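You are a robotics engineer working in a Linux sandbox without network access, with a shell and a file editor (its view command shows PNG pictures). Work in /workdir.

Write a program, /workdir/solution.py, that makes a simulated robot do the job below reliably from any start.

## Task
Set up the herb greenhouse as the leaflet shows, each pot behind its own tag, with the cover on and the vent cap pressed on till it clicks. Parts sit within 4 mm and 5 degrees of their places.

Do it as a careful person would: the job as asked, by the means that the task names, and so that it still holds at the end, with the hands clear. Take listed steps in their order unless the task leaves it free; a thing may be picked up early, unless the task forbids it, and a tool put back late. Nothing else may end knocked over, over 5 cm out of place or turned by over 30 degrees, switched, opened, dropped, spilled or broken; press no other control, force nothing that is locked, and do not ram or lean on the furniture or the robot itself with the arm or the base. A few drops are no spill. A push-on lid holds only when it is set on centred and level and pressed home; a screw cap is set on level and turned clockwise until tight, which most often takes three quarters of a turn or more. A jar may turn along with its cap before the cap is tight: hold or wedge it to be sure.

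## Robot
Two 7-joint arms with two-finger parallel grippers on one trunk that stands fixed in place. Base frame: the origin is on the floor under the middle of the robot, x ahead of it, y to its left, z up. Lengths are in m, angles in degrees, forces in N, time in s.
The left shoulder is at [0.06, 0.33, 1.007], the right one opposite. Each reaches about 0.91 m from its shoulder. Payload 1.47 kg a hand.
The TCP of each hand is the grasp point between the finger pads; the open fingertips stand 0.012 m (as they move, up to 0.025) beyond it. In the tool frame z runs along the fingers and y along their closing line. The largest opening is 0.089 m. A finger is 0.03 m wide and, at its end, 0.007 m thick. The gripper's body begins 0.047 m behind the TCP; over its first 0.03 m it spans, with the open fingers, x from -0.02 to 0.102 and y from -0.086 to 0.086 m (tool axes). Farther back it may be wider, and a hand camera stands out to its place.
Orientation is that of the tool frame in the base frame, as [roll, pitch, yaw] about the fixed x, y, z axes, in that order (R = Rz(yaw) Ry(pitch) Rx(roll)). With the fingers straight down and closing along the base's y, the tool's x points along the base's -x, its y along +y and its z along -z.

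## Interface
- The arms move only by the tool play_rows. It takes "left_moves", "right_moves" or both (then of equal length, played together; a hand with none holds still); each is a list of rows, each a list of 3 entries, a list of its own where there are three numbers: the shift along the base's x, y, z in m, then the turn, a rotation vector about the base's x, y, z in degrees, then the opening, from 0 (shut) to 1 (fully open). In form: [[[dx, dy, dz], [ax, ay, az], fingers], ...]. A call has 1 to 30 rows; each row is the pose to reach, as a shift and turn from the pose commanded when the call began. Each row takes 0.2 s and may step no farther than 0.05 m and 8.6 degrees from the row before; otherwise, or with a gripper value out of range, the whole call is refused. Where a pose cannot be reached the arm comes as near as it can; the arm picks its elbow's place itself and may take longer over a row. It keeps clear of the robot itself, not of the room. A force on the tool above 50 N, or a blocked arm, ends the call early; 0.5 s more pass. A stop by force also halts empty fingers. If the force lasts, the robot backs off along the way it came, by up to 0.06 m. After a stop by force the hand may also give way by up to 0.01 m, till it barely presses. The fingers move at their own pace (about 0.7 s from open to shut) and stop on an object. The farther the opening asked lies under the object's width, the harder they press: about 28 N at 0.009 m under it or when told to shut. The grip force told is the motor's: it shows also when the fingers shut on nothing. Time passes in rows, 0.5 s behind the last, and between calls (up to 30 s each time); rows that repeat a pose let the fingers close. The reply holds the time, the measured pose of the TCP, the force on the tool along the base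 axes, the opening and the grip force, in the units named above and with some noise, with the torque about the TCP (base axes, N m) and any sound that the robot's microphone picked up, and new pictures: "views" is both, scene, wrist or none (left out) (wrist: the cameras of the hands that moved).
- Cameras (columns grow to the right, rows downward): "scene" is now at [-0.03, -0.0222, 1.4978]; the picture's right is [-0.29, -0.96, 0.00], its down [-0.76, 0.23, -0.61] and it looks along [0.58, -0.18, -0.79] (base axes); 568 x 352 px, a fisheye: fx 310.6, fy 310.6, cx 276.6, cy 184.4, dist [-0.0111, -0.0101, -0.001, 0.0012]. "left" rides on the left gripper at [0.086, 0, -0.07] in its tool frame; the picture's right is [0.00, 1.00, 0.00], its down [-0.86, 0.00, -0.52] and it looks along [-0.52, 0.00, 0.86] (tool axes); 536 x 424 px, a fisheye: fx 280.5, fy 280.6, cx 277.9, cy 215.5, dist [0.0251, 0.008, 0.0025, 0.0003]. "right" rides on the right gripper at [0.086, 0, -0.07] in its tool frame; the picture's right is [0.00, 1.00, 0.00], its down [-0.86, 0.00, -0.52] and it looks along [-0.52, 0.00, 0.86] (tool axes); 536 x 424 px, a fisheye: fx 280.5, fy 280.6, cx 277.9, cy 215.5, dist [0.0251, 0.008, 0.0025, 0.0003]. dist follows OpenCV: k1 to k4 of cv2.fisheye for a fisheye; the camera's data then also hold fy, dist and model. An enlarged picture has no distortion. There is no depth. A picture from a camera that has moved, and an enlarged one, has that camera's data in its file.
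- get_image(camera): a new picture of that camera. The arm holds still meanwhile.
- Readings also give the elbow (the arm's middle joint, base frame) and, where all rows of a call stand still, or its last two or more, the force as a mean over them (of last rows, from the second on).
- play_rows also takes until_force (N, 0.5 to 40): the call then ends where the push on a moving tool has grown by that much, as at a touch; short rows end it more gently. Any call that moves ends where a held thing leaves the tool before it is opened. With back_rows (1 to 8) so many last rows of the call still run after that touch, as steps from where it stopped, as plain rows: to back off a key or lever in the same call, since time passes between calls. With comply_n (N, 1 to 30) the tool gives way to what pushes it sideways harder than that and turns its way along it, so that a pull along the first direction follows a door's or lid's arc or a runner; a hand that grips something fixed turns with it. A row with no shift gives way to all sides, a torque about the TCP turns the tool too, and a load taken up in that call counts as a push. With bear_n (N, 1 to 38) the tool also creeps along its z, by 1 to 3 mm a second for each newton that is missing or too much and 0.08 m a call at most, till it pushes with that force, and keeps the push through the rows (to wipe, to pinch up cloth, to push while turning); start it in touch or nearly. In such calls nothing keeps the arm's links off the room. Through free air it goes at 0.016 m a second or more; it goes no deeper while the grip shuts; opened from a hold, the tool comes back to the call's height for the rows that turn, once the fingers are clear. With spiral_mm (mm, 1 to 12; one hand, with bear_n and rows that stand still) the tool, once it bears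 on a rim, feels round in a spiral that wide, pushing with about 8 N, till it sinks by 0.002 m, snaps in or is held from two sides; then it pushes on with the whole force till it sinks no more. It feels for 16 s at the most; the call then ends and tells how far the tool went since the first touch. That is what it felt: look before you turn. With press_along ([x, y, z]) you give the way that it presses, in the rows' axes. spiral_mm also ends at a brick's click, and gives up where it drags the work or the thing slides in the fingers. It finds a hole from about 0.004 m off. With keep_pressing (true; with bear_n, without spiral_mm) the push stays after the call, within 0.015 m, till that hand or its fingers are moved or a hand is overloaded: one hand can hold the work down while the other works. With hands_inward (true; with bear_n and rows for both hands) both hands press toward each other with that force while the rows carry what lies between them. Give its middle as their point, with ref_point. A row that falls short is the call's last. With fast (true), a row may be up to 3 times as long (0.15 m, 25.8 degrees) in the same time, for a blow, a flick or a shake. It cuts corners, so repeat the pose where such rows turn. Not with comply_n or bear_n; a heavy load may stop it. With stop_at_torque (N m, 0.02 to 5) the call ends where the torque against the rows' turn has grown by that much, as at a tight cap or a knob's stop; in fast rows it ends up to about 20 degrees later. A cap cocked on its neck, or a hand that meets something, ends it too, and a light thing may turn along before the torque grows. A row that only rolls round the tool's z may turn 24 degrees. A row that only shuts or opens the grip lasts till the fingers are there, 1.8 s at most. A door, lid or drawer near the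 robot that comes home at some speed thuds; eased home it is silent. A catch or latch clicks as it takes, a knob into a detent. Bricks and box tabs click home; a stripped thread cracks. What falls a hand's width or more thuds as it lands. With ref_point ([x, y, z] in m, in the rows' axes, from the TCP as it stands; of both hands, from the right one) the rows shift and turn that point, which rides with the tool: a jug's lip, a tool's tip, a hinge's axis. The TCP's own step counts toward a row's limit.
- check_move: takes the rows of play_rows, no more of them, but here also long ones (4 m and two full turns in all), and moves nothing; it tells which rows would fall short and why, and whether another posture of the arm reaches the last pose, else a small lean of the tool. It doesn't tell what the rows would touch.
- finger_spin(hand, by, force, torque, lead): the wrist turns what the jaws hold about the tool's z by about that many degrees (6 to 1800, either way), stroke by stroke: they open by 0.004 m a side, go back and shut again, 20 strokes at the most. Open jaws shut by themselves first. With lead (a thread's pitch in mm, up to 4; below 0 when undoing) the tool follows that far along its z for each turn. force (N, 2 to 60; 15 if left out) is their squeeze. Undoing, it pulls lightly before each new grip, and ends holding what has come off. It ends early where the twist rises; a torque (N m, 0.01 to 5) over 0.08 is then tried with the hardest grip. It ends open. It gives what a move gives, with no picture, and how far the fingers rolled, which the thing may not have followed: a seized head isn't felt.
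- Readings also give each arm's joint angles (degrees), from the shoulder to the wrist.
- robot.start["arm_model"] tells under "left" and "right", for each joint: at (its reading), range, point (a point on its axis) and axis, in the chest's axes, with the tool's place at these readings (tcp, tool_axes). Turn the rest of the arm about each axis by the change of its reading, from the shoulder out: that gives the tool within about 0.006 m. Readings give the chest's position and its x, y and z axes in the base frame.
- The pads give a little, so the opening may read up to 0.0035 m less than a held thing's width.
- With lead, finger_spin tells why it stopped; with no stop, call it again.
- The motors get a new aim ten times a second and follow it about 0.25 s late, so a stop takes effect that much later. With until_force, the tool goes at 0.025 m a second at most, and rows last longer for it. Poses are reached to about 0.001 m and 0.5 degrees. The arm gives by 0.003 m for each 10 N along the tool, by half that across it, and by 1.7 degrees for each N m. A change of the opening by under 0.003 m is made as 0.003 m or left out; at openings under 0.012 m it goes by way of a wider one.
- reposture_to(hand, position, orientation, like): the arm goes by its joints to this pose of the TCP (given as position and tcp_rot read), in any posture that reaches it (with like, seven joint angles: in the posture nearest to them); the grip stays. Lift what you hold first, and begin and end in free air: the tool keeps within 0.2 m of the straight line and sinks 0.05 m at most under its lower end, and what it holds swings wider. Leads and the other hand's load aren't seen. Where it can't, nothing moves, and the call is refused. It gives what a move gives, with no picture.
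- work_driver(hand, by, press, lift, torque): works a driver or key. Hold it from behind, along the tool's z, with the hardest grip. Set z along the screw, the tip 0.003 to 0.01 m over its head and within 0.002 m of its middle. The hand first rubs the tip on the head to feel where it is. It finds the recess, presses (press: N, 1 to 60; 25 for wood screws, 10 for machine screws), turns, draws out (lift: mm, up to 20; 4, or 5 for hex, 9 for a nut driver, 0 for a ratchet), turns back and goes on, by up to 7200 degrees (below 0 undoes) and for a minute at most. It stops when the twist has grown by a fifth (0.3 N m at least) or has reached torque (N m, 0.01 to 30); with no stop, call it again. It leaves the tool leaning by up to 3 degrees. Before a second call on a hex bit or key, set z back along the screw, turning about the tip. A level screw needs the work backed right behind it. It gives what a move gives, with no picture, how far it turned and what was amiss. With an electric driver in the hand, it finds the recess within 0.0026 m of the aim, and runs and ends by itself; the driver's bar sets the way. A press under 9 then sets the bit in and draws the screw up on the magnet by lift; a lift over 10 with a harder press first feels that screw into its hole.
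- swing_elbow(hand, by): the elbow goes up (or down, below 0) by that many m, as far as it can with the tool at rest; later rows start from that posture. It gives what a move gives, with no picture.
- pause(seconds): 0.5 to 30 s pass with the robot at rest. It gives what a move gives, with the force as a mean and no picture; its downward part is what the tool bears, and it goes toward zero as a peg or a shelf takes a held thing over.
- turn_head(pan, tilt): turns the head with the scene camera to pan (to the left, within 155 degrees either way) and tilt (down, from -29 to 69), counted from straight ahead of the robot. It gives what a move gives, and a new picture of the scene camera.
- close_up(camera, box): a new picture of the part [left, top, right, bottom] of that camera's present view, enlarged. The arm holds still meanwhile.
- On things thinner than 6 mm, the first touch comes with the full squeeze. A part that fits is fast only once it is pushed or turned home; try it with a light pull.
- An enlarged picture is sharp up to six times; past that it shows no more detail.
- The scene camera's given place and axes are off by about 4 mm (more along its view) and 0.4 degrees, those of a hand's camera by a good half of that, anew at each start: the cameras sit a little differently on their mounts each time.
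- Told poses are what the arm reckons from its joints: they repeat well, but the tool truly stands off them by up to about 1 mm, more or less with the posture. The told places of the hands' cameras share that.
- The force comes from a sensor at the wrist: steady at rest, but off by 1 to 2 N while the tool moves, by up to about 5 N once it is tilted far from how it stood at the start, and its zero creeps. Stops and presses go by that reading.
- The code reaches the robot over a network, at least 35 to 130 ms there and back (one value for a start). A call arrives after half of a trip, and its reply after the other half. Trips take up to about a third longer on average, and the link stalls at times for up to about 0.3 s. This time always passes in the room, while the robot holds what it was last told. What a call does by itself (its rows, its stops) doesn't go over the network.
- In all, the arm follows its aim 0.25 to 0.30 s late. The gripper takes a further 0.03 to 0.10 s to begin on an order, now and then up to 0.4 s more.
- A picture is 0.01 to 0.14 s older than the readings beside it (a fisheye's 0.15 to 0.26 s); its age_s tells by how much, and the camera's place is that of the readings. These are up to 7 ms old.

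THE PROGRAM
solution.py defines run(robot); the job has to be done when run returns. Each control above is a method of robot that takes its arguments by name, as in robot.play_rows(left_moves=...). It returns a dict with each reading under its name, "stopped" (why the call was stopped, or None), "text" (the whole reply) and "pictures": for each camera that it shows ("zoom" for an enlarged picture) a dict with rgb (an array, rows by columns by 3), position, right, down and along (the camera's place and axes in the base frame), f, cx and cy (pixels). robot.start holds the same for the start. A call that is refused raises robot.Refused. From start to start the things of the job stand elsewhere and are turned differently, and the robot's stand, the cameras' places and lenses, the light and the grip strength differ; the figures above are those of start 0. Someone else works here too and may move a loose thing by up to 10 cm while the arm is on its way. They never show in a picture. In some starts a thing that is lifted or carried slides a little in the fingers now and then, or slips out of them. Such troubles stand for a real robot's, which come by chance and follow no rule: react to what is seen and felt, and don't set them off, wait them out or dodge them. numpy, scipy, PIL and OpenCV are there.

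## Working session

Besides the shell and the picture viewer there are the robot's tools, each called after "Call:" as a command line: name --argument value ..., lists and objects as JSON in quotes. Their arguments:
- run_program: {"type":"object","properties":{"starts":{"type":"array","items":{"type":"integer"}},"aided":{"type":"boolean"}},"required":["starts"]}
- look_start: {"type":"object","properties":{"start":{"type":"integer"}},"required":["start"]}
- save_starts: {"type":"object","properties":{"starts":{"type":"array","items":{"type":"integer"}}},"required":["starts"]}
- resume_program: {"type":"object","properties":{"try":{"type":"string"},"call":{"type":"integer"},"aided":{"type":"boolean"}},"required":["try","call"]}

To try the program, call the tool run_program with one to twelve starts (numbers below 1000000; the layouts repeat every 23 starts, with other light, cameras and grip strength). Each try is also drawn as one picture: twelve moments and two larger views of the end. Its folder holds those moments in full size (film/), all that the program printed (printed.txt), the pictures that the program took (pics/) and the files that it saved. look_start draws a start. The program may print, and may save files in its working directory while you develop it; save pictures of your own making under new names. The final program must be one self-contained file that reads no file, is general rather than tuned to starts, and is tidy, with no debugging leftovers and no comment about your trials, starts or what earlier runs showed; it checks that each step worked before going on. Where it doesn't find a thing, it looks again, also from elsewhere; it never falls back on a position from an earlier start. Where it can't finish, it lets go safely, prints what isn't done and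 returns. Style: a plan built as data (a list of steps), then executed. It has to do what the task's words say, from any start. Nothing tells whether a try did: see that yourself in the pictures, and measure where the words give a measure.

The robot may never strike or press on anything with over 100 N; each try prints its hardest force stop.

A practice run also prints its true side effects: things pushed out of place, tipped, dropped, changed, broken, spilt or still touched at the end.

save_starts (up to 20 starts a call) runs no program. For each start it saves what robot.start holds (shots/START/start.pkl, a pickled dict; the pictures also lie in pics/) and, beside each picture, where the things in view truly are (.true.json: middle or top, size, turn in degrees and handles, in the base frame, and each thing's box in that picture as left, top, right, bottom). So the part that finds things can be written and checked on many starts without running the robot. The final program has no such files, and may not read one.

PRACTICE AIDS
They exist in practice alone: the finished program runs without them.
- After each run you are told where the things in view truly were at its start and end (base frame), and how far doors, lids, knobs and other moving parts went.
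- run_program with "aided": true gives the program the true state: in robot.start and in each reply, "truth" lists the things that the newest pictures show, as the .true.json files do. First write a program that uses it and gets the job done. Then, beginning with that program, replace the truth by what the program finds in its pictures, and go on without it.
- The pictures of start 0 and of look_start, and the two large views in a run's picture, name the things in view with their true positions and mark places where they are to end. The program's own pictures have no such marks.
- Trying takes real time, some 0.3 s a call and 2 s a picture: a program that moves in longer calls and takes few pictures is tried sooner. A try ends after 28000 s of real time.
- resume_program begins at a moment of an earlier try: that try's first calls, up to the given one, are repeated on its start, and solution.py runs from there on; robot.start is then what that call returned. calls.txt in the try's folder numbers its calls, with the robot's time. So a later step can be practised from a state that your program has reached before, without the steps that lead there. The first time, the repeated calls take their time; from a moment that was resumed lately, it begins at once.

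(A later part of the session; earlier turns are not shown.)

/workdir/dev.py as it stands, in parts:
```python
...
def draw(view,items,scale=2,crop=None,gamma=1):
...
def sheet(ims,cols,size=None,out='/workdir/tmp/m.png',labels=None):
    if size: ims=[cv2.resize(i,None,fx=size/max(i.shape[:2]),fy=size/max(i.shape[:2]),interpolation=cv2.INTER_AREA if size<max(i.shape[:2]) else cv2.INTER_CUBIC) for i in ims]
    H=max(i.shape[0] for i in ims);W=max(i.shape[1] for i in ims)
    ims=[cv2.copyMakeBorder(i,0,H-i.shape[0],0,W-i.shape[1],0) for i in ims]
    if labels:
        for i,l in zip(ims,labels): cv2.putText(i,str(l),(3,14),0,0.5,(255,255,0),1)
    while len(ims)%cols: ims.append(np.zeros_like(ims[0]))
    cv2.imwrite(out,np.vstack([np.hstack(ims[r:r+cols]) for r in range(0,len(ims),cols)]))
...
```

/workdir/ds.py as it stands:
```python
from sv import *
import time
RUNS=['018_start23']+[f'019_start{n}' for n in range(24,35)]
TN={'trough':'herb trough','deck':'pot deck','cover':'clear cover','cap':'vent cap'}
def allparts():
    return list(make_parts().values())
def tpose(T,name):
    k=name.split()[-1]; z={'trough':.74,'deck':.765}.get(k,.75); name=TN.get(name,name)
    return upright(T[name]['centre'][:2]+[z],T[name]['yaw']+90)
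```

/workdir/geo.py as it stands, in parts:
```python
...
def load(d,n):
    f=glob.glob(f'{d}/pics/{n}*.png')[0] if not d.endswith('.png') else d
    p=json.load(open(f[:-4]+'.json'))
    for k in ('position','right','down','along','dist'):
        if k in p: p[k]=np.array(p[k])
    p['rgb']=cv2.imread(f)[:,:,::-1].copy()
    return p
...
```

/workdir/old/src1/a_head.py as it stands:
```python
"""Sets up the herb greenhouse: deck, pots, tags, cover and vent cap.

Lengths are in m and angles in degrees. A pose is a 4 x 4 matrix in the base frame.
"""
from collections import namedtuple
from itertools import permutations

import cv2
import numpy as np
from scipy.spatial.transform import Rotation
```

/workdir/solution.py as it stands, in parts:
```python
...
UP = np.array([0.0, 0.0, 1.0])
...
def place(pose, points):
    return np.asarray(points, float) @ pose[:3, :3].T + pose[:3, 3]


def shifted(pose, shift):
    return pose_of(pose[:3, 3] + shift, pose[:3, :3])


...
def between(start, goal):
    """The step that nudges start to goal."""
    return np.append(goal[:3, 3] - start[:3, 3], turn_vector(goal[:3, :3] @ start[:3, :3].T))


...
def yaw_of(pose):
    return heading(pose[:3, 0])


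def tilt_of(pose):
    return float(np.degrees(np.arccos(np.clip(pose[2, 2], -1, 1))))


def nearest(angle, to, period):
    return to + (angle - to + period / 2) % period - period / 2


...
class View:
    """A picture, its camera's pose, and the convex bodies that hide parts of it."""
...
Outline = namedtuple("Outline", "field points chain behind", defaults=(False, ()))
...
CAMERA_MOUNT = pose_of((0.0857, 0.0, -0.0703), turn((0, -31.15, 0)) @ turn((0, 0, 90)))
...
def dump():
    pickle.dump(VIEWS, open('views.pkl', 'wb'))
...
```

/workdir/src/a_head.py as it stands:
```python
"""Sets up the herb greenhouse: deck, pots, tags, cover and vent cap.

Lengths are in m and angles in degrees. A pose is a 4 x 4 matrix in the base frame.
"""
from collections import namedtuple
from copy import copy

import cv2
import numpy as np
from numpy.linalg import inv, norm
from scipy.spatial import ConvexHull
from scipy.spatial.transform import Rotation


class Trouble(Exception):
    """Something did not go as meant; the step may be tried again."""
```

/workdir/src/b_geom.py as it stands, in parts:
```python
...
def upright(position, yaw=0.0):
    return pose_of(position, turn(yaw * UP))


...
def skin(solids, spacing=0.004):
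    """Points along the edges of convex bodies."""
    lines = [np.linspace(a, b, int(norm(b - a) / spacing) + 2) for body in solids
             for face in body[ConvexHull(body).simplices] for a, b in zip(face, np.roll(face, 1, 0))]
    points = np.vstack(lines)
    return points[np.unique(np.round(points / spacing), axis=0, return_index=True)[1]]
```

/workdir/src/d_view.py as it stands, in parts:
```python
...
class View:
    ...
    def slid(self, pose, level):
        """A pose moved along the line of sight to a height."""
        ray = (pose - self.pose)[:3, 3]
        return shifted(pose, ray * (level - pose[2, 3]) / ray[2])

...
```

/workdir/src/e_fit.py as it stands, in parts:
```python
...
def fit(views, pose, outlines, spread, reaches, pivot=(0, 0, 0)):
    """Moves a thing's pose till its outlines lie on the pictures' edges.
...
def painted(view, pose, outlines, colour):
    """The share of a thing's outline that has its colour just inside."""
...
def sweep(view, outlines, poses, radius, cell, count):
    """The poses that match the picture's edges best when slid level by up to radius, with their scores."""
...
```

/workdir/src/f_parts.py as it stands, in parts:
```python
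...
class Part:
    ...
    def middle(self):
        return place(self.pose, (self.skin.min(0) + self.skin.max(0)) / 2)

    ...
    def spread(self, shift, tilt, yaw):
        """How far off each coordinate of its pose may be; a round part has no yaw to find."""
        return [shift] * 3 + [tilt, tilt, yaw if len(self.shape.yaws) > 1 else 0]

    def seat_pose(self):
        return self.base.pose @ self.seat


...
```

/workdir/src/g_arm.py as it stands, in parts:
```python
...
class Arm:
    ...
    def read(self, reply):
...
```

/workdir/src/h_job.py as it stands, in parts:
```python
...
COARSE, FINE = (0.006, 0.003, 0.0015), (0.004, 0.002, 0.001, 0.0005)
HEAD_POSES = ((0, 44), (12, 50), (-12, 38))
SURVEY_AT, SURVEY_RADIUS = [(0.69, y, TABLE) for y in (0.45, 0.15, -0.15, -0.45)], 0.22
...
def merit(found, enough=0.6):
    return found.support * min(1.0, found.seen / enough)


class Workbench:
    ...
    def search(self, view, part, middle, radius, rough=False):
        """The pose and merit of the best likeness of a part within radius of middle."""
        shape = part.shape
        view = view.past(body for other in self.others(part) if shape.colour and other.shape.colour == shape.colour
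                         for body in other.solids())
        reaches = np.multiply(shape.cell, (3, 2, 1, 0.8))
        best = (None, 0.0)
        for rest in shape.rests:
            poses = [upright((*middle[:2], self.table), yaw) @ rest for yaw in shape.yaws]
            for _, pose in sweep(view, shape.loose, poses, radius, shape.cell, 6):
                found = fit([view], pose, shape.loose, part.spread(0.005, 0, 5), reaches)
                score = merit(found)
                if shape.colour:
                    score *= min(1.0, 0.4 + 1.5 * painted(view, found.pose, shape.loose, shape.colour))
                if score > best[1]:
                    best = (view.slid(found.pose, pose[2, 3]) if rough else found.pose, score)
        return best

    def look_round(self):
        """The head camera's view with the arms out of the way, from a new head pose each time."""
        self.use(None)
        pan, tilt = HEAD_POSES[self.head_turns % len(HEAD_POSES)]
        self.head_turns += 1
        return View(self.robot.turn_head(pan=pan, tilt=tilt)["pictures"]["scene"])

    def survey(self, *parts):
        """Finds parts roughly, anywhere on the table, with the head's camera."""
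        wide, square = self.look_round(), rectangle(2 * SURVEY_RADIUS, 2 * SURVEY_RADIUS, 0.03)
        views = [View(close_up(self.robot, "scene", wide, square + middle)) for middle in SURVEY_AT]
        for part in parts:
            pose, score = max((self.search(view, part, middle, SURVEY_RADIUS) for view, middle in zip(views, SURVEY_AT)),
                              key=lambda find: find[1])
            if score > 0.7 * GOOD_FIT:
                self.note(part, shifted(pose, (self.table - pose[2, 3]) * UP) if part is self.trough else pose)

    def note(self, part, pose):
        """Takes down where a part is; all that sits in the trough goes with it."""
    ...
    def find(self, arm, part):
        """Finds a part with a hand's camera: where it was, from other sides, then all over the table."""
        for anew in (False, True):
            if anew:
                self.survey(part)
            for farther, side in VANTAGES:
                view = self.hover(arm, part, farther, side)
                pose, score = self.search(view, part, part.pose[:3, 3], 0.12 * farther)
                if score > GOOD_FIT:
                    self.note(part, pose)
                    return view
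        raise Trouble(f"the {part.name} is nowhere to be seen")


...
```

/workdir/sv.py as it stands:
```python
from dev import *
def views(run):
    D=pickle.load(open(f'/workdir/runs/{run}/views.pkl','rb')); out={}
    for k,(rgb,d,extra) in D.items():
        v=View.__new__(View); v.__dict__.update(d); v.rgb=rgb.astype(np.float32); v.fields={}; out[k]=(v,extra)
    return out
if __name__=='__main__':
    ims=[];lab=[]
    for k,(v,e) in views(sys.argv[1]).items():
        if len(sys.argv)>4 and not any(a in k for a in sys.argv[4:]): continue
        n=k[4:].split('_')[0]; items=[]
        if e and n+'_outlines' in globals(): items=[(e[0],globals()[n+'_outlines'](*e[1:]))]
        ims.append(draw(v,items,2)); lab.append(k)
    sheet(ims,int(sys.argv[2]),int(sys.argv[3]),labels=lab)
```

View /workdir/tmp/m.png

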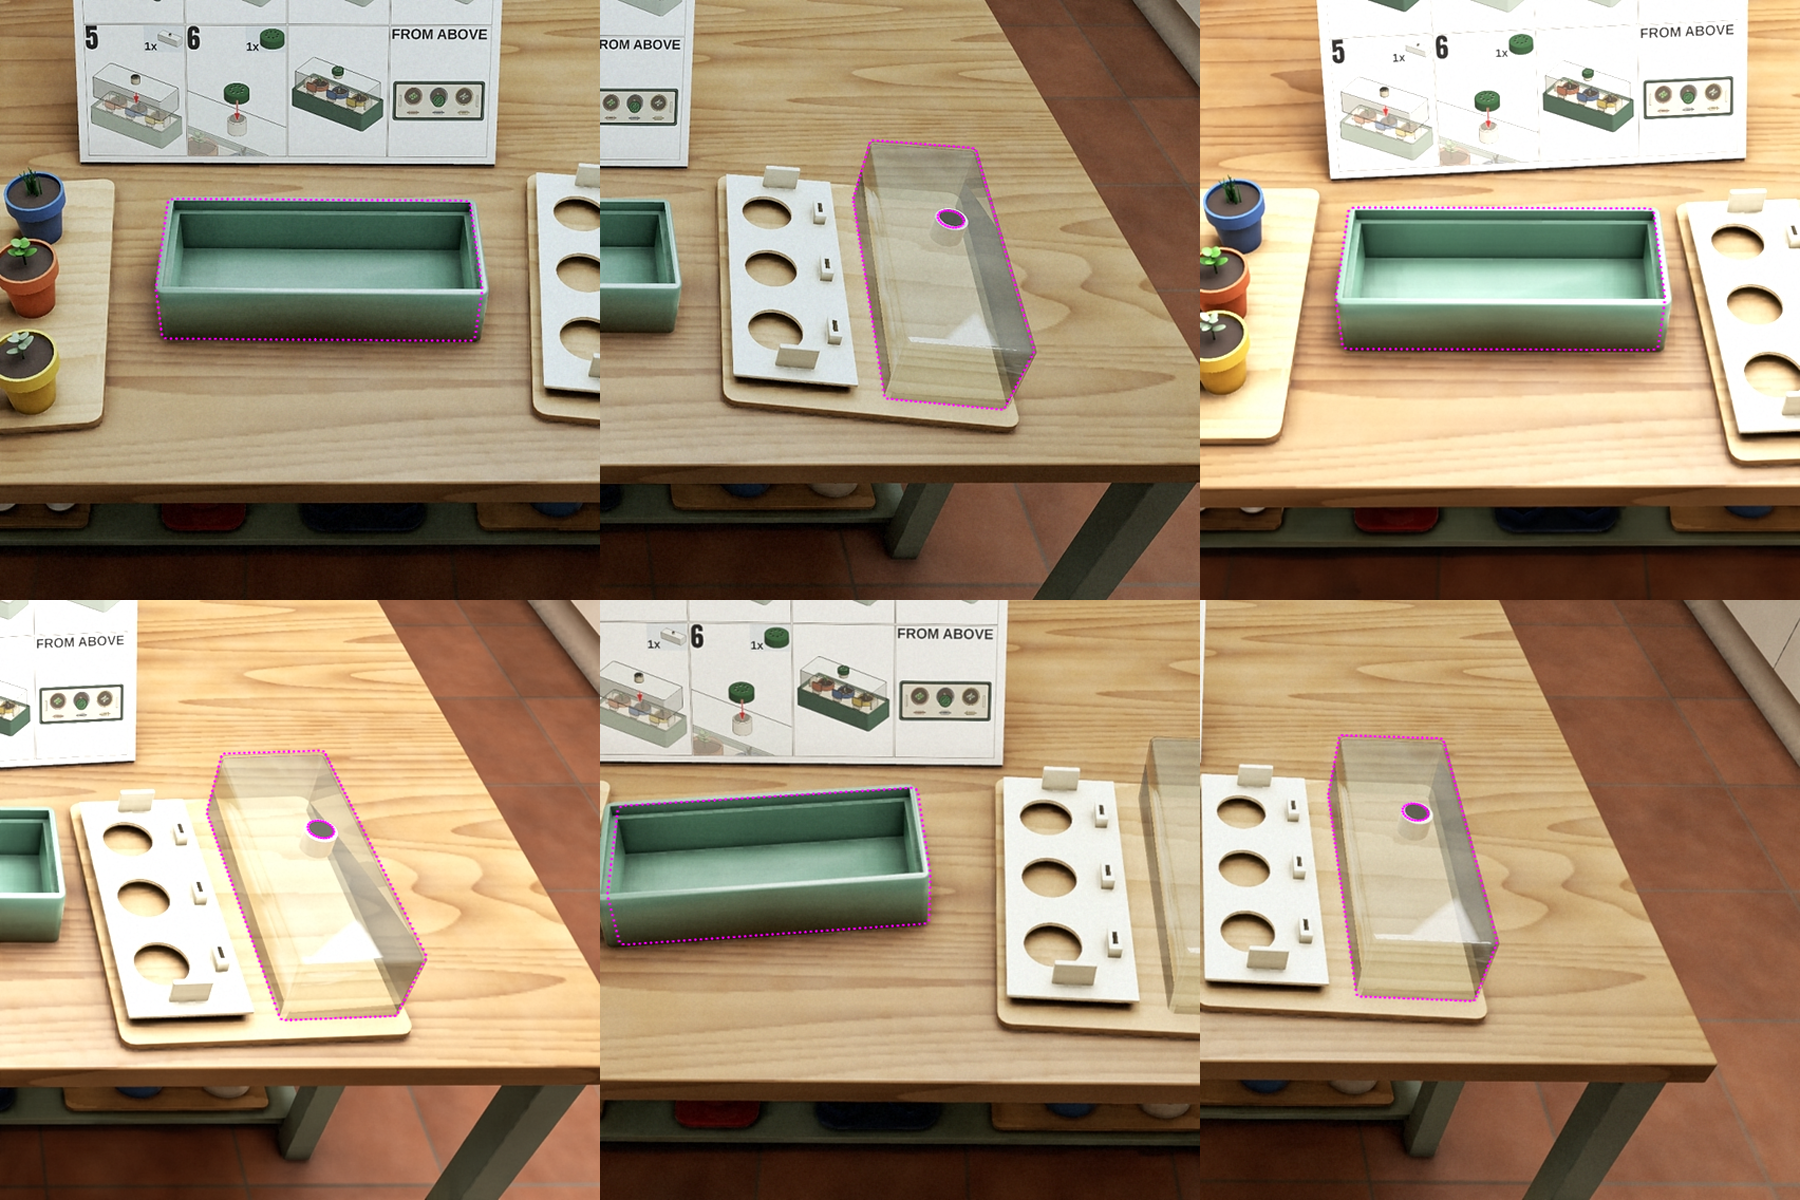

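```bash
cd /workdir; python3 - <<'E'
s=open('src/h_job.py').read()
old=s[s.index("        reaches = np.multiply(shape.cell, (3, 2, 1, 0.8))"):s.index("    def look_round")]
new='''        best = (None, 0.0)
        for rest in shape.rests:
            poses = [upright((*middle[:2], self.table), yaw) @ rest for yaw in shape.yaws]
            for (_, pose), reaches in product(sweep(view, shape.loose, poses, radius, shape.cell, 4), SEARCH_PASSES):
                found = fit([view], pose, shape.loose, part.spread(0.005, 0, 5), shape.cell * np.array(reaches))
                score = merit(found)
                if shape.colour:
                    score *= min(1.0, 0.4 + 1.5 * painted(view, found.pose, shape.loose, shape.colour))
                if score > best[1]:
                    best = (view.slid(found.pose, pose[2, 3]) if rough else found.pose, score)
        return best

'''
s=s.replace(old,new).replace("HEAD_POSES =","SEARCH_PASSES = ((3, 2, 1, 0.8), (1.2, 1, 0.8))\nHEAD_POSES =")
open('src/h_job.py','w').write(s)
s=open('src/a_head.py').read()
s=s.replace("from copy import copy\n","from copy import copy\nfrom itertools import product\n")
open('src/a_head.py','w').write(s)
E
sed -i 's/Pool(4)/Pool(2)/' tsurvey.py; time python3 tsurvey.py
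```

```text
13.157178163528442
trough 1.00/0.60(9) 1.00/0.57(3) 0.99/0.51(5) 1.00/0.56(5) 0.94/0.54(6) 0.93/0.47(11) 0.99/0.60(5) 1.00/0.61(2) 1.00/0.61(5) 1.00/0.67(8) 0.99/0.58(15) 0.95/0.62(4)
deck 0.95/0.26!! 0.96/0.25(21) 0.95/0.24(4) 0.98/0.31(4) 0.96/0.35(6) 0.94/0.23(8) 0.83/0.41(13) 0.91/0.37(3) 0.95/0.24(19) 0.96/0.31(8) 0.94/0.25!! 0.96/0.28(7)
cover 0.93/0.56(14) 0.91/0.48(10) 0.93/0.52(7) 0.90/0.49(3) 0.63/0.53(7) 0.65/0.53(9) 0.82/0.49(4) 0.90/0.54(4) 0.83/0.51(7) 0.92/0.50(9) 0.86/0.49(15) 0.92/0.53(9)
basil pot 0.75/0.21(10) 0.73/0.10(6) 0.74/0.16(3) 0.74/0.18(3) 0.70/0.11(5) 0.70/0.12(19) 0.56/0.12(5) 0.69/0.14(6) 0.77/0.10(9) 0.74/0.10(13) 0.76/0.12(20) 0.74/0.11(6)
chives pot 0.89/0.09(12) 0.90/0.10(8) 0.87/0.09(2) 0.88/0.10(2) 0.84/0.09(5) 0.82/0.10(20) 0.86/0.11(6) 0.88/0.11(7) 0.88/0.09(10) 0.92/0.10(16) 0.91/0.09(23) 0.90/0.11(8)
sage pot 0.90/0.16(8) 0.78/0.16(5) 0.81/0.13(3) 0.83/0.14(2) 0.88/0.12(4) 0.77/0.15(18) 0.77/0.15(5) 0.83/0.15(5) 0.91/0.10(8) 0.81/0.13(12) 0.80/0.12(18) 0.81/0.18(5)
cap 0.71/0.35(7) 0.65/0.37(5) 0.80/0.34(6) 0.96/0.33(5) 0.82/0.36(5) 0.60/0.24(21) 0.73/0.33(6) 0.67/0.35(6) 0.84/0.34(7) 0.60/0.38(12) 0.64/0.36(19) 0.60/0.37(6)
basil tag 0.75/0.45(2) 0.80/0.25(5) 0.78/0.55(14) 0.64/0.43(13) 0.75/0.21(9) 0.81/0.21(15) 0.78/0.22(9) 0.75/0.19(5) 0.69/0.21(1) 0.75/0.30(7) 0.63/0.19(15) 0.78/0.22(4)
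chives tag 0.79/0.24(4) 0.92/0.23(3) 0.66/0.25(9) 0.63/0.21(9) 0.65/0.24(8) 0.82/0.29(16) 0.68/0.21(6) 0.68/0.23(4) 0.68/0.23(4) 0.79/0.25(8) 0.59/0.19(15) 0.95/0.26(4)
sage tag 1.00/0.30(5) 1.00/0.40(2) 0.95/0.23(9) 1.00/0.23(8) 0.78/0.28(8) 1.00/0.40(18) 0.95/0.28(6) 1.00/0.38(4) 0.95/0.30(4) 1.00/0.31(9) 1.00/0.28(18) 0.97/0.25(4)
trough 1.00(0,-1,-0;-0) 1.00(-0,-1,-1;0) 0.99(-0,-0,-0;0) 1.00(-1,0,-0;0) 1.00(-0,-1,-1;0) 1.00(-0,1,-0;0) 1.00(1,-0,0;0) 1.00(-0,-1,-0;-1) 1.00(1,0,0;-0) 1.00(-1,1,-0;0) 0.99(0,1,0;0) 1.00(-0,1,-0;0)
deck 1.00(-0,-1,0;1) 1.00(-0,-1,0;0) 1.00(-0,-0,0;0) 1.00(-0,0,1;-0) 1.00(-0,-0,0;0) 1.00(0,1,1;0) 1.00(0,-1,1;0) 1.00(-1,-1,0;-0) 1.00(-0,1,1;-0) 1.00(-0,2,1;-0) 1.00(0,1,1;1) 1.00(-0,0,1;-0)
cover 0.90(-1,-1,-0;0) 0.98(0,-1,-1;0) 0.87(-1,-1,-0;-0) 0.64(-1,0,-1;-0) 0.90(-1,-0,-0;0) 0.93(-0,0,0;-0) 0.59(-2,-1,-2;-0) 0.98(-1,-1,-0;-1) 0.88(-0,0,0;-0) 0.88(-1,1,0;-0) 0.90(-0,-0,1;1) 0.67(-1,-0,-2;-1)
trough L 1.00(-1,0,-0;-0) 1.00(-0,0,0;0) 1.00(-0,1,0;1) 1.00(0,1,0;0) 1.00(1,-0,-0;0) 1.00(-0,0,-1;0) 1.00(0,0,0;0) 0.99(-0,1,1;-1) 1.00(0,-0,0;-0) 1.00(-0,-0,-0;-0) 1.00(1,1,0;-0) 1.00(-0,1,0;0)
chives pot 1.00(-1,-0,-3) 1.00(0,0,-1) 1.00(-1,1,-2) 1.00(0,1,-2) 1.00(-0,1,-2) 1.00(-1,0,-2) 1.00(-1,0,-2) 1.00(-1,0,-3) 1.00(-1,0,-2) 1.00(-0,0,-3) 1.00(-0,1,-2) 1.00(-1,0,-3)
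basil pot 1.00(-1,0,-2) 1.00(0,0,-1) 0.99(-1,1,-2) 1.00(0,1,-1) 1.00(-0,1,-1) 0.98(-1,0,-2) 1.00(-0,0,-1) 0.93(-1,0,-1) 1.00(-0,0,-1) 1.00(-1,0,-3) 1.00(0,1,-1) 1.00(-0,1,-2)
sage pot 0.75(-1,0,2) 0.88(-0,1,1) 0.78(-1,1,1) 0.82(1,1,1) 0.78(0,1,2) 0.84(-0,0,1) 0.99(-1,1,-0) 0.75(-0,-0,1) 0.79(-0,0,2) 0.79(0,1,1) 0.90(0,1,1) 0.79(0,0,1)
basil tag 0.92(-1,-0,-5;-0) 0.97(-0,1,-3;0) 0.83(-1,1,-2;0) 0.94(-0,1,-4;0) 0.97(-0,1,-4;-1) 0.94(-1,0,-3;0) 0.97(-1,0,-4;-0) 0.94(-0,0,-3;0) 0.92(-1,0,-3;0) 0.97(-1,1,-3;0) 0.92(-0,1,-3;1) 0.89(-0,0,-4;1)
sage tag 0.78(-1,-0,-4;0) 0.86(-1,-0,-3;-1) 0.86(-2,1,-3;-0) 0.75(-0,1,-2;0) 0.75(-0,-0,-2;-1) 0.83(-1,0,-3;1) 0.78(-1,-0,-3;-0) 0.75(-1,-0,-2;0) 0.81(-1,-0,-2;-0) 0.89(-1,-0,-2;1) 0.84(-0,0,-1;0) 0.78(-1,-0,-3;0)
chives tag 0.58(-1,-0,-2;-0) 0.64(-0,1,-3;0) 0.78(-1,1,-3;1) 0.69(0,1,-3;0) 0.64(1,1,-3;-1) 0.83(-1,0,-5;1) 0.69(-0,-0,-3;0) 0.58(-1,-1,-1;-0) 0.75(-1,0,-4;1) 0.81(-1,0,-4;1) 0.83(-1,1,-5;0) 0.61(0,-0,-3;0)
cap 1.00(-1,0,-4) 1.00(0,1,-2) 1.00(-1,1,-4) 1.00(1,1,-3) 1.00(0,-0,-3) 1.00(-0,-0,-3) 1.00(-0,0,-3) 1.00(-1,-0,-4) 1.00(0,0,-2) 1.00(-1,0,-3) 1.00(0,1,-3) 1.00(-0,0,-4)
real	1m21.752s
user	2m39.233s
sys	0m1.487s
```

```bash
cd /workdir; df -h . | tail -1; du -sh runs; ls runs/019_start24 runs/019_start24/pics | head -40; head -20 runs/019_start24/calls.txt | cut -c1-200; python3 - <<'E'
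from ds import *
V=views(RUNS[1]); T=V['000_scene'][1][0]
for k,v in T.items(): print(v)
E
```

```text
/dev/vda        252G  2.3G   79G   3% /
839M	runs
runs/019_start24:
calls.txt
film
film.png
log.txt
pics
printed.txt
solution.py
views.pkl

runs/019_start24/pics:
000_left.json
000_left.png
000_right.json
000_right.png
000_scene.json
000_scene.png
004_scene.json
004_scene.png
005_zoom.json
005_zoom.png
006_zoom.json
006_zoom.png
007_zoom.json
007_zoom.png
008_zoom.json
008_zoom.png
009_right.json
009_right.png
011_right.json
011_right.png
012_right.json
012_right.png
013_right.json
013_right.png
014_right.json
014_right.png
015_right.json
015_right.png
017_right.json
1 3.0 s reposture_to
2 6.0 s reposture_to
3 7.2 s turn_head
4 7.2 s close_up
5 7.3 s close_up
6 7.3 s close_up
7 7.4 s close_up
8 13.0 s play_rows
9 13.1 s get_image
10 13.2 s get_image
11 16.1 s play_rows
12 16.2 s get_image
13 19.4 s play_rows
14 19.5 s get_image
15 22.7 s play_rows
16 27.2 s play_rows
17 27.3 s get_image
18 27.4 s get_image
19 30.4 s play_rows
20 30.4 s get_image
{'name': 'herb trough', 'centre': [0.714, 0.098, 0.771], 'size': [0.28, 0.12, 0.062], 'yaw': -86.0, 'tilt': 0, 'foot_top_z': [0.74, 0.802]}
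{'name': 'pot deck', 'centre': [0.705, -0.159, 0.777], 'size': [0.266, 0.106, 0.03], 'yaw': 0.0, 'tilt': 0, 'foot_top_z': [0.762, 0.792]}
{'name': 'basil pot', 'centre': [0.665, 0.344, 0.789], 'size': [0.054, 0.054, 0.078], 'yaw': -92.0, 'tilt': 0, 'foot_top_z': [0.75, 0.827]}
{'name': 'basil tag', 'centre': [0.76, 0.44, 0.775], 'size': [0.036, 0.003, 0.05], 'yaw': -92.0, 'tilt': 1, 'foot_top_z': [0.75, 0.8]}
{'name': 'chives pot', 'centre': [0.755, 0.34, 0.789], 'size': [0.054, 0.054, 0.078], 'yaw': -42.0, 'tilt': 0, 'foot_top_z': [0.75, 0.827]}
{'name': 'chives tag', 'centre': [0.63, 0.445, 0.775], 'size': [0.036, 0.003, 0.05], 'yaw': -92.0, 'tilt': 1, 'foot_top_z': [0.75, 0.8]}
{'name': 'sage pot', 'centre': [0.576, 0.347, 0.789], 'size': [0.054, 0.054, 0.078], 'yaw': 8.0, 'tilt': 0, 'foot_top_z': [0.75, 0.827]}
{'name': 'sage tag', 'centre': [0.695, 0.443, 0.775], 'size': [0.036, 0.003, 0.05], 'yaw': -92.0, 'tilt': 1, 'foot_top_z': [0.75, 0.8]}
{'name': 'clear cover', 'centre': [0.706, -0.29, 0.798], 'size': [0.265, 0.105, 0.097], 'yaw': 0.0, 'tilt': 0, 'foot_top_z': [0.75, 0.847]}
{'name': 'vent cap', 'centre': [0.569, 0.447, 0.757], 'size': [0.037, 0.037, 0.014], 'yaw': -92.0, 'tilt': 0, 'foot_top_z': [0.75, 0.764]}
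{'name': 'left herb greenhouse board', 'centre': [0.682, 0.388, 0.758], 'size': [0.22, 0.3, 0.036], 'yaw': -92.0, 'tilt': 0, 'foot_top_z': [0.74, 0.776]}
```

```bash
cd /workdir; cat > zdbg.py <<'E'


# ======== development wrapper
import pickle, time as _time, traceback
np.set_printoptions(precision=1, suppress=True, linewidth=200)
LOG = open('log.txt', 'w')
STORE = {'views': {}, 'marks': []}
S = dict(call=0, time=0.0, truth={}, job=None, depth=0)
TN = {'trough': 'herb trough', 'deck': 'pot deck', 'cover': 'clear cover', 'cap': 'vent cap'}
def log(*a):
    print(f"[{S['call']:3d} {S['time']:5.1f}]" + ' ' * S['depth'], *a, file=LOG, flush=True)
def ps(p): return 'None' if p is None else f'{p[:3,3]*1000} y{yaw_of(p):.1f} t{tilt_of(p):.1f}'
def vs(part, pose):
    t = S['truth'].get(TN.get(part.name, part.name))
    if t is None or pose is None: return ''
    t, when = t
    mid = place(pose, (part.skin.min(0) + part.skin.max(0)) / 2)
    return f"| err {(mid - t['centre'])*1000} yaw {nearest(yaw_of(pose) - t['yaw'] - 90, 0, 180) if len(part.shape.yaws) > 1 else 0:.1f} true tilt {t['tilt']}" + ('' if when >= S['call'] - 1 else ' (old)')
class Spy:
    def __init__(s, robot): s.r = robot; s.start = robot.start; s.Refused = robot.Refused
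    def __getattr__(s, name):
        def call(**k):
            S['call'] += 1
            try: r = getattr(s.r, name)(**k)
            except s.Refused as e:
                log('REFUSED', name, e); raise
            S['time'] = r.get('time', S['time'])
            for t in r.get('truth', []) or []: S['truth'][t['name']] = (t, S['call'])
            if name in ('play_rows', 'reposture_to'):
                side = k.get('hand') or ('left' if 'left_moves' in k else 'right')
                log('.', side[0], name[:4], len(k.get(side + '_moves', [])), np.array(r[side + '_position']) * 1000, 'w', r[side + '_width'], 'g', r[side + '_grasp_force'], 'F', np.array(r[side + '_wrist_force']),
                    np.array(r[side + '_joint angles']).round().astype(int), (r['stopped'] or '')[:70], 'HEARD ' + str(r['heard']) if r.get('heard') else '')
            elif r.get('heard'): log('HEARD', r['heard'])
            return r
        return call
_vinit = View.__init__
def vinit(self, picture, *a, **k):
    _vinit(self, picture, *a, **k)
    self.key = S['call']
    if S['call']: STORE['views'][self.key] = (cv2.imencode('.png', self.rgb.astype(np.uint8))[1], self, {n: t for n, (t, w) in S['truth'].items() if w == S['call']})
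View.__init__ = vinit
FITS = []
_fit = fit
def fit(views, pose, outlines, *a, **k):
    f = _fit(views, pose, outlines, *a, **k); FITS.append((views, pose, outlines, f)); return f
def mark(label, view, pose, outlines):
    if pose is not None: STORE['marks'].append((label, view.key, pose, [tuple(o) for o in outlines], view.blockers))
def wrap(cls, name, after=None, before=None):
    f = getattr(cls, name)
    def g(self, *a, **k):
        n0 = len(FITS); out = None
        if before: log(before(self, *a, **k))
        S['depth'] += 1
        try:
            out = f(self, *a, **k); return out
        except Trouble as e:
            log('TROUBLE in', name, e); raise
        finally:
            S['depth'] -= 1
            if after:
                try: after(self, out, FITS[n0:], *a, **k)
                except Exception: log('dbg', traceback.format_exc()[-300:])
    setattr(cls, name, g)
def a_search(self, out, fits, view, part, *a, **k):
    log('search', part.name, f'{out[1]:.2f}', ps(out[0]), vs(part, out[0]))
    if out[1] > 0.4: mark('search ' + part.name, view, out[0], part.shape.loose)
def fitlog(label, part, fits, n=2):
    for views, p0, outl, f in sorted(fits, key=lambda x: -x[3].support)[:n]:
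        log(label, part.name, f'sup {f.support:.2f} seen {f.seen:.2f} moved', between(p0, f.pose) * ([1000] * 3 + [1] * 3), vs(part, f.pose))
        mark(f'{label} {part.name}', views[-1], f.pose, outl)
wrap(Workbench, 'search', a_search)
exec(open('/workdir/zhooks.py').read()) if False else None
_run = run
def run(robot):
    t0 = _time.process_time()
    try: _run(Spy(robot))
    except Exception: print(traceback.format_exc()[-900:])
    finally:
        log('end; cpu', _time.process_time() - t0)
        for k, (png, v, tr) in STORE['views'].items():
            STORE['views'][k] = (png, {a: b for a, b in v.__dict__.items() if a not in ('rgb', 'fields')}, tr)
        pickle.dump(STORE, open('store.pkl', 'wb'))
        print('calls', S['call'], 'time', S['time'])
E
sed -i '/zhooks.py/d' zdbg.py
cat > zhooks.py <<'E'
wrap(Arm, 'calibrate', lambda s, o, fits, v: log('calibrate', f'{fits[0][3].support:.2f}', between(CAMERA_MOUNT, s.mount) * ([1000] * 3 + [1] * 3)))
wrap(Job, 'put', None, lambda s, p: f'=== PUT {p.name}')
wrap(Job, 'choose_grip', lambda s, o, f, arm, p: log('grip', arm.side, f'cost {o.cost:.2f}', o[2:]))
wrap(Job, 'take', lambda s, o, f, p, g, v: fitlog('take', p, f[:1]) or log(f'   check sup {f[1][3].support:.2f} seen {f[1][3].seen:.2f}'))
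wrap(Job, 'sight_load', lambda s, o, f, arm, v: fitlog(f'load({len(f)})', arm.load, f, 1))
wrap(Job, 'sight_trough', lambda s, o, f, v: fitlog('trough', s.trough, f[:1], 1))
wrap(Job, 'sight_seat', lambda s, o, f, v, p: p.setting.mark and fitlog('seat', p.base, [(a, b, c, d) for a, b, c, d in f], 1))
wrap(Job, 'let_go', None, lambda s, arm: f'let go {arm.load.name} over seat {(arm.load.pose - arm.load.seat_pose())[:3,3]*1000}')
wrap(Job, 'check_seated', lambda s, o, f, p: fitlog('seated', p, f, 1))
wrap(Job, 'press', None, lambda s, p: '=== PRESS')
wrap(Job, 'recover', None, lambda s: '=== RECOVER')
PLAN[:] = [s._replace(action=getattr(Job, s.action.__name__), check=getattr(Job, s.check.__name__)) for s in PLAN]
E
cat > mkd.sh <<'E'
#!/bin/bash
cd /workdir; cat src/*.py zdbg.py zhooks.py "$@" > solution.py; python3 -c "import ast;ast.parse(open('solution.py').read())"
E
chmod +x mkd.sh
cat > mv.py <<'E'
"""mv.py RUN cols size [filters]: overlays of logged fits"""
from dev import *
def store(run):
    D=pickle.load(open(glob.glob(f'/workdir/runs/{run}*/store.pkl')[0],'rb')); V={}
    for k,(png,d,tr) in D['views'].items():
        v=View.__new__(View); v.__dict__.update(d); v.rgb=cv2.imdecode(png,1).astype(np.float32); v.fields={}; v.truth=tr; V[k]=v
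    return V,D['marks']
if __name__=='__main__':
    V,M=store(sys.argv[1]); ims=[];lab=[]
    for label,k,pose,outl,bl in M:
        name=f'#{k}: {label}'
        if len(sys.argv)>4 and not any(all(b in name for b in a.split('+')) for a in sys.argv[4:]): continue
        v=copy(V[k]); v.blockers=bl
        ims.append(draw(v,[(pose,[Outline(*o) for o in outl])],2 if v.rgb.shape[1]<600 else 1,crop=120)); lab.append(name)
    sheet(ims,int(sys.argv[2]),int(sys.argv[3]),labels=lab)
E
python3 - <<'E'
s=open('/workdir/src/h_job.py').read()
s=s.replace("self.search(view, part, middle, SURVEY_RADIUS) for view, middle in zip(views, SURVEY_AT)),\n                              key=lambda find: find[1])","self.search(view, part, middle, SURVEY_RADIUS, rough=True)\n                               for view, middle in zip(views, SURVEY_AT)), key=lambda find: find[1])")
s=s.replace("self.note(part, shifted(pose, (self.table - pose[2, 3]) * UP) if part is self.trough else pose)","self.note(part, pose)")
open('/workdir/src/h_job.py','w').write(s)
E
./mkd.sh
```

```text
(no output)
```

Call:
run_program --starts '[0]' --aided true

```text
start 0: the program ran to its end; ended at 497 s after 293 calls; force stops 0; side effects: none; picture: runs/020_start0/film.png
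truly, at the start (base frame, m): herb trough middle [0.725, 0.005, 0.771], turned -96.0 degrees; pot deck middle [0.669, -0.237, 0.777], turned 2.0 degrees; basil pot middle [0.675, 0.24, 0.789], turned -90.0 degrees; basil tag middle [0.766, 0.34, 0.775], turned -90.0 degrees; chives pot middle [0.765, 0.24, 0.789], turned -40.0 degrees; chives tag middle [0.636, 0.34, 0.775], turned -90.0 degrees; sage pot middle [0.565, 0.239, 0.789], turned -156.0 degrees; sage tag middle [0.701, 0.34, 0.775], turned -90.0 degrees; clear cover middle [0.675, -0.368, 0.798], turned 2.0 degrees; vent cap middle [0.575, 0.34, 0.757], turned -90.0 degrees; right herb greenhouse board middle [0.672, -0.302, 0.751], turned -88.0 degrees
truly, at the end (base frame, m): herb trough middle [0.725, 0.005, 0.771], turned -96.0 degrees; pot deck middle [0.726, 0.005, 0.805], turned -96.0 degrees; basil pot middle [0.749, 0.081, 0.793], turned -81.0 degrees; basil tag middle [0.699, 0.087, 0.807], turned -96.0 degrees; chives pot middle [0.741, 0.004, 0.793], turned -45.0 degrees; chives tag middle [0.691, 0.01, 0.807], turned -96.0 degrees; sage pot middle [0.732, -0.073, 0.793], turned -160.0 degrees; sage tag middle [0.683, -0.069, 0.807], turned -96.0 degrees; clear cover middle [0.726, 0.006, 0.843], turned 84.0 degrees; vent cap middle [0.726, 0.006, 0.889], turned -66.0 degrees; right herb greenhouse board middle [0.672, -0.302, 0.751], turned -88.0 degrees
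The greenhouse is set up.
calls 293 time 497.1
```

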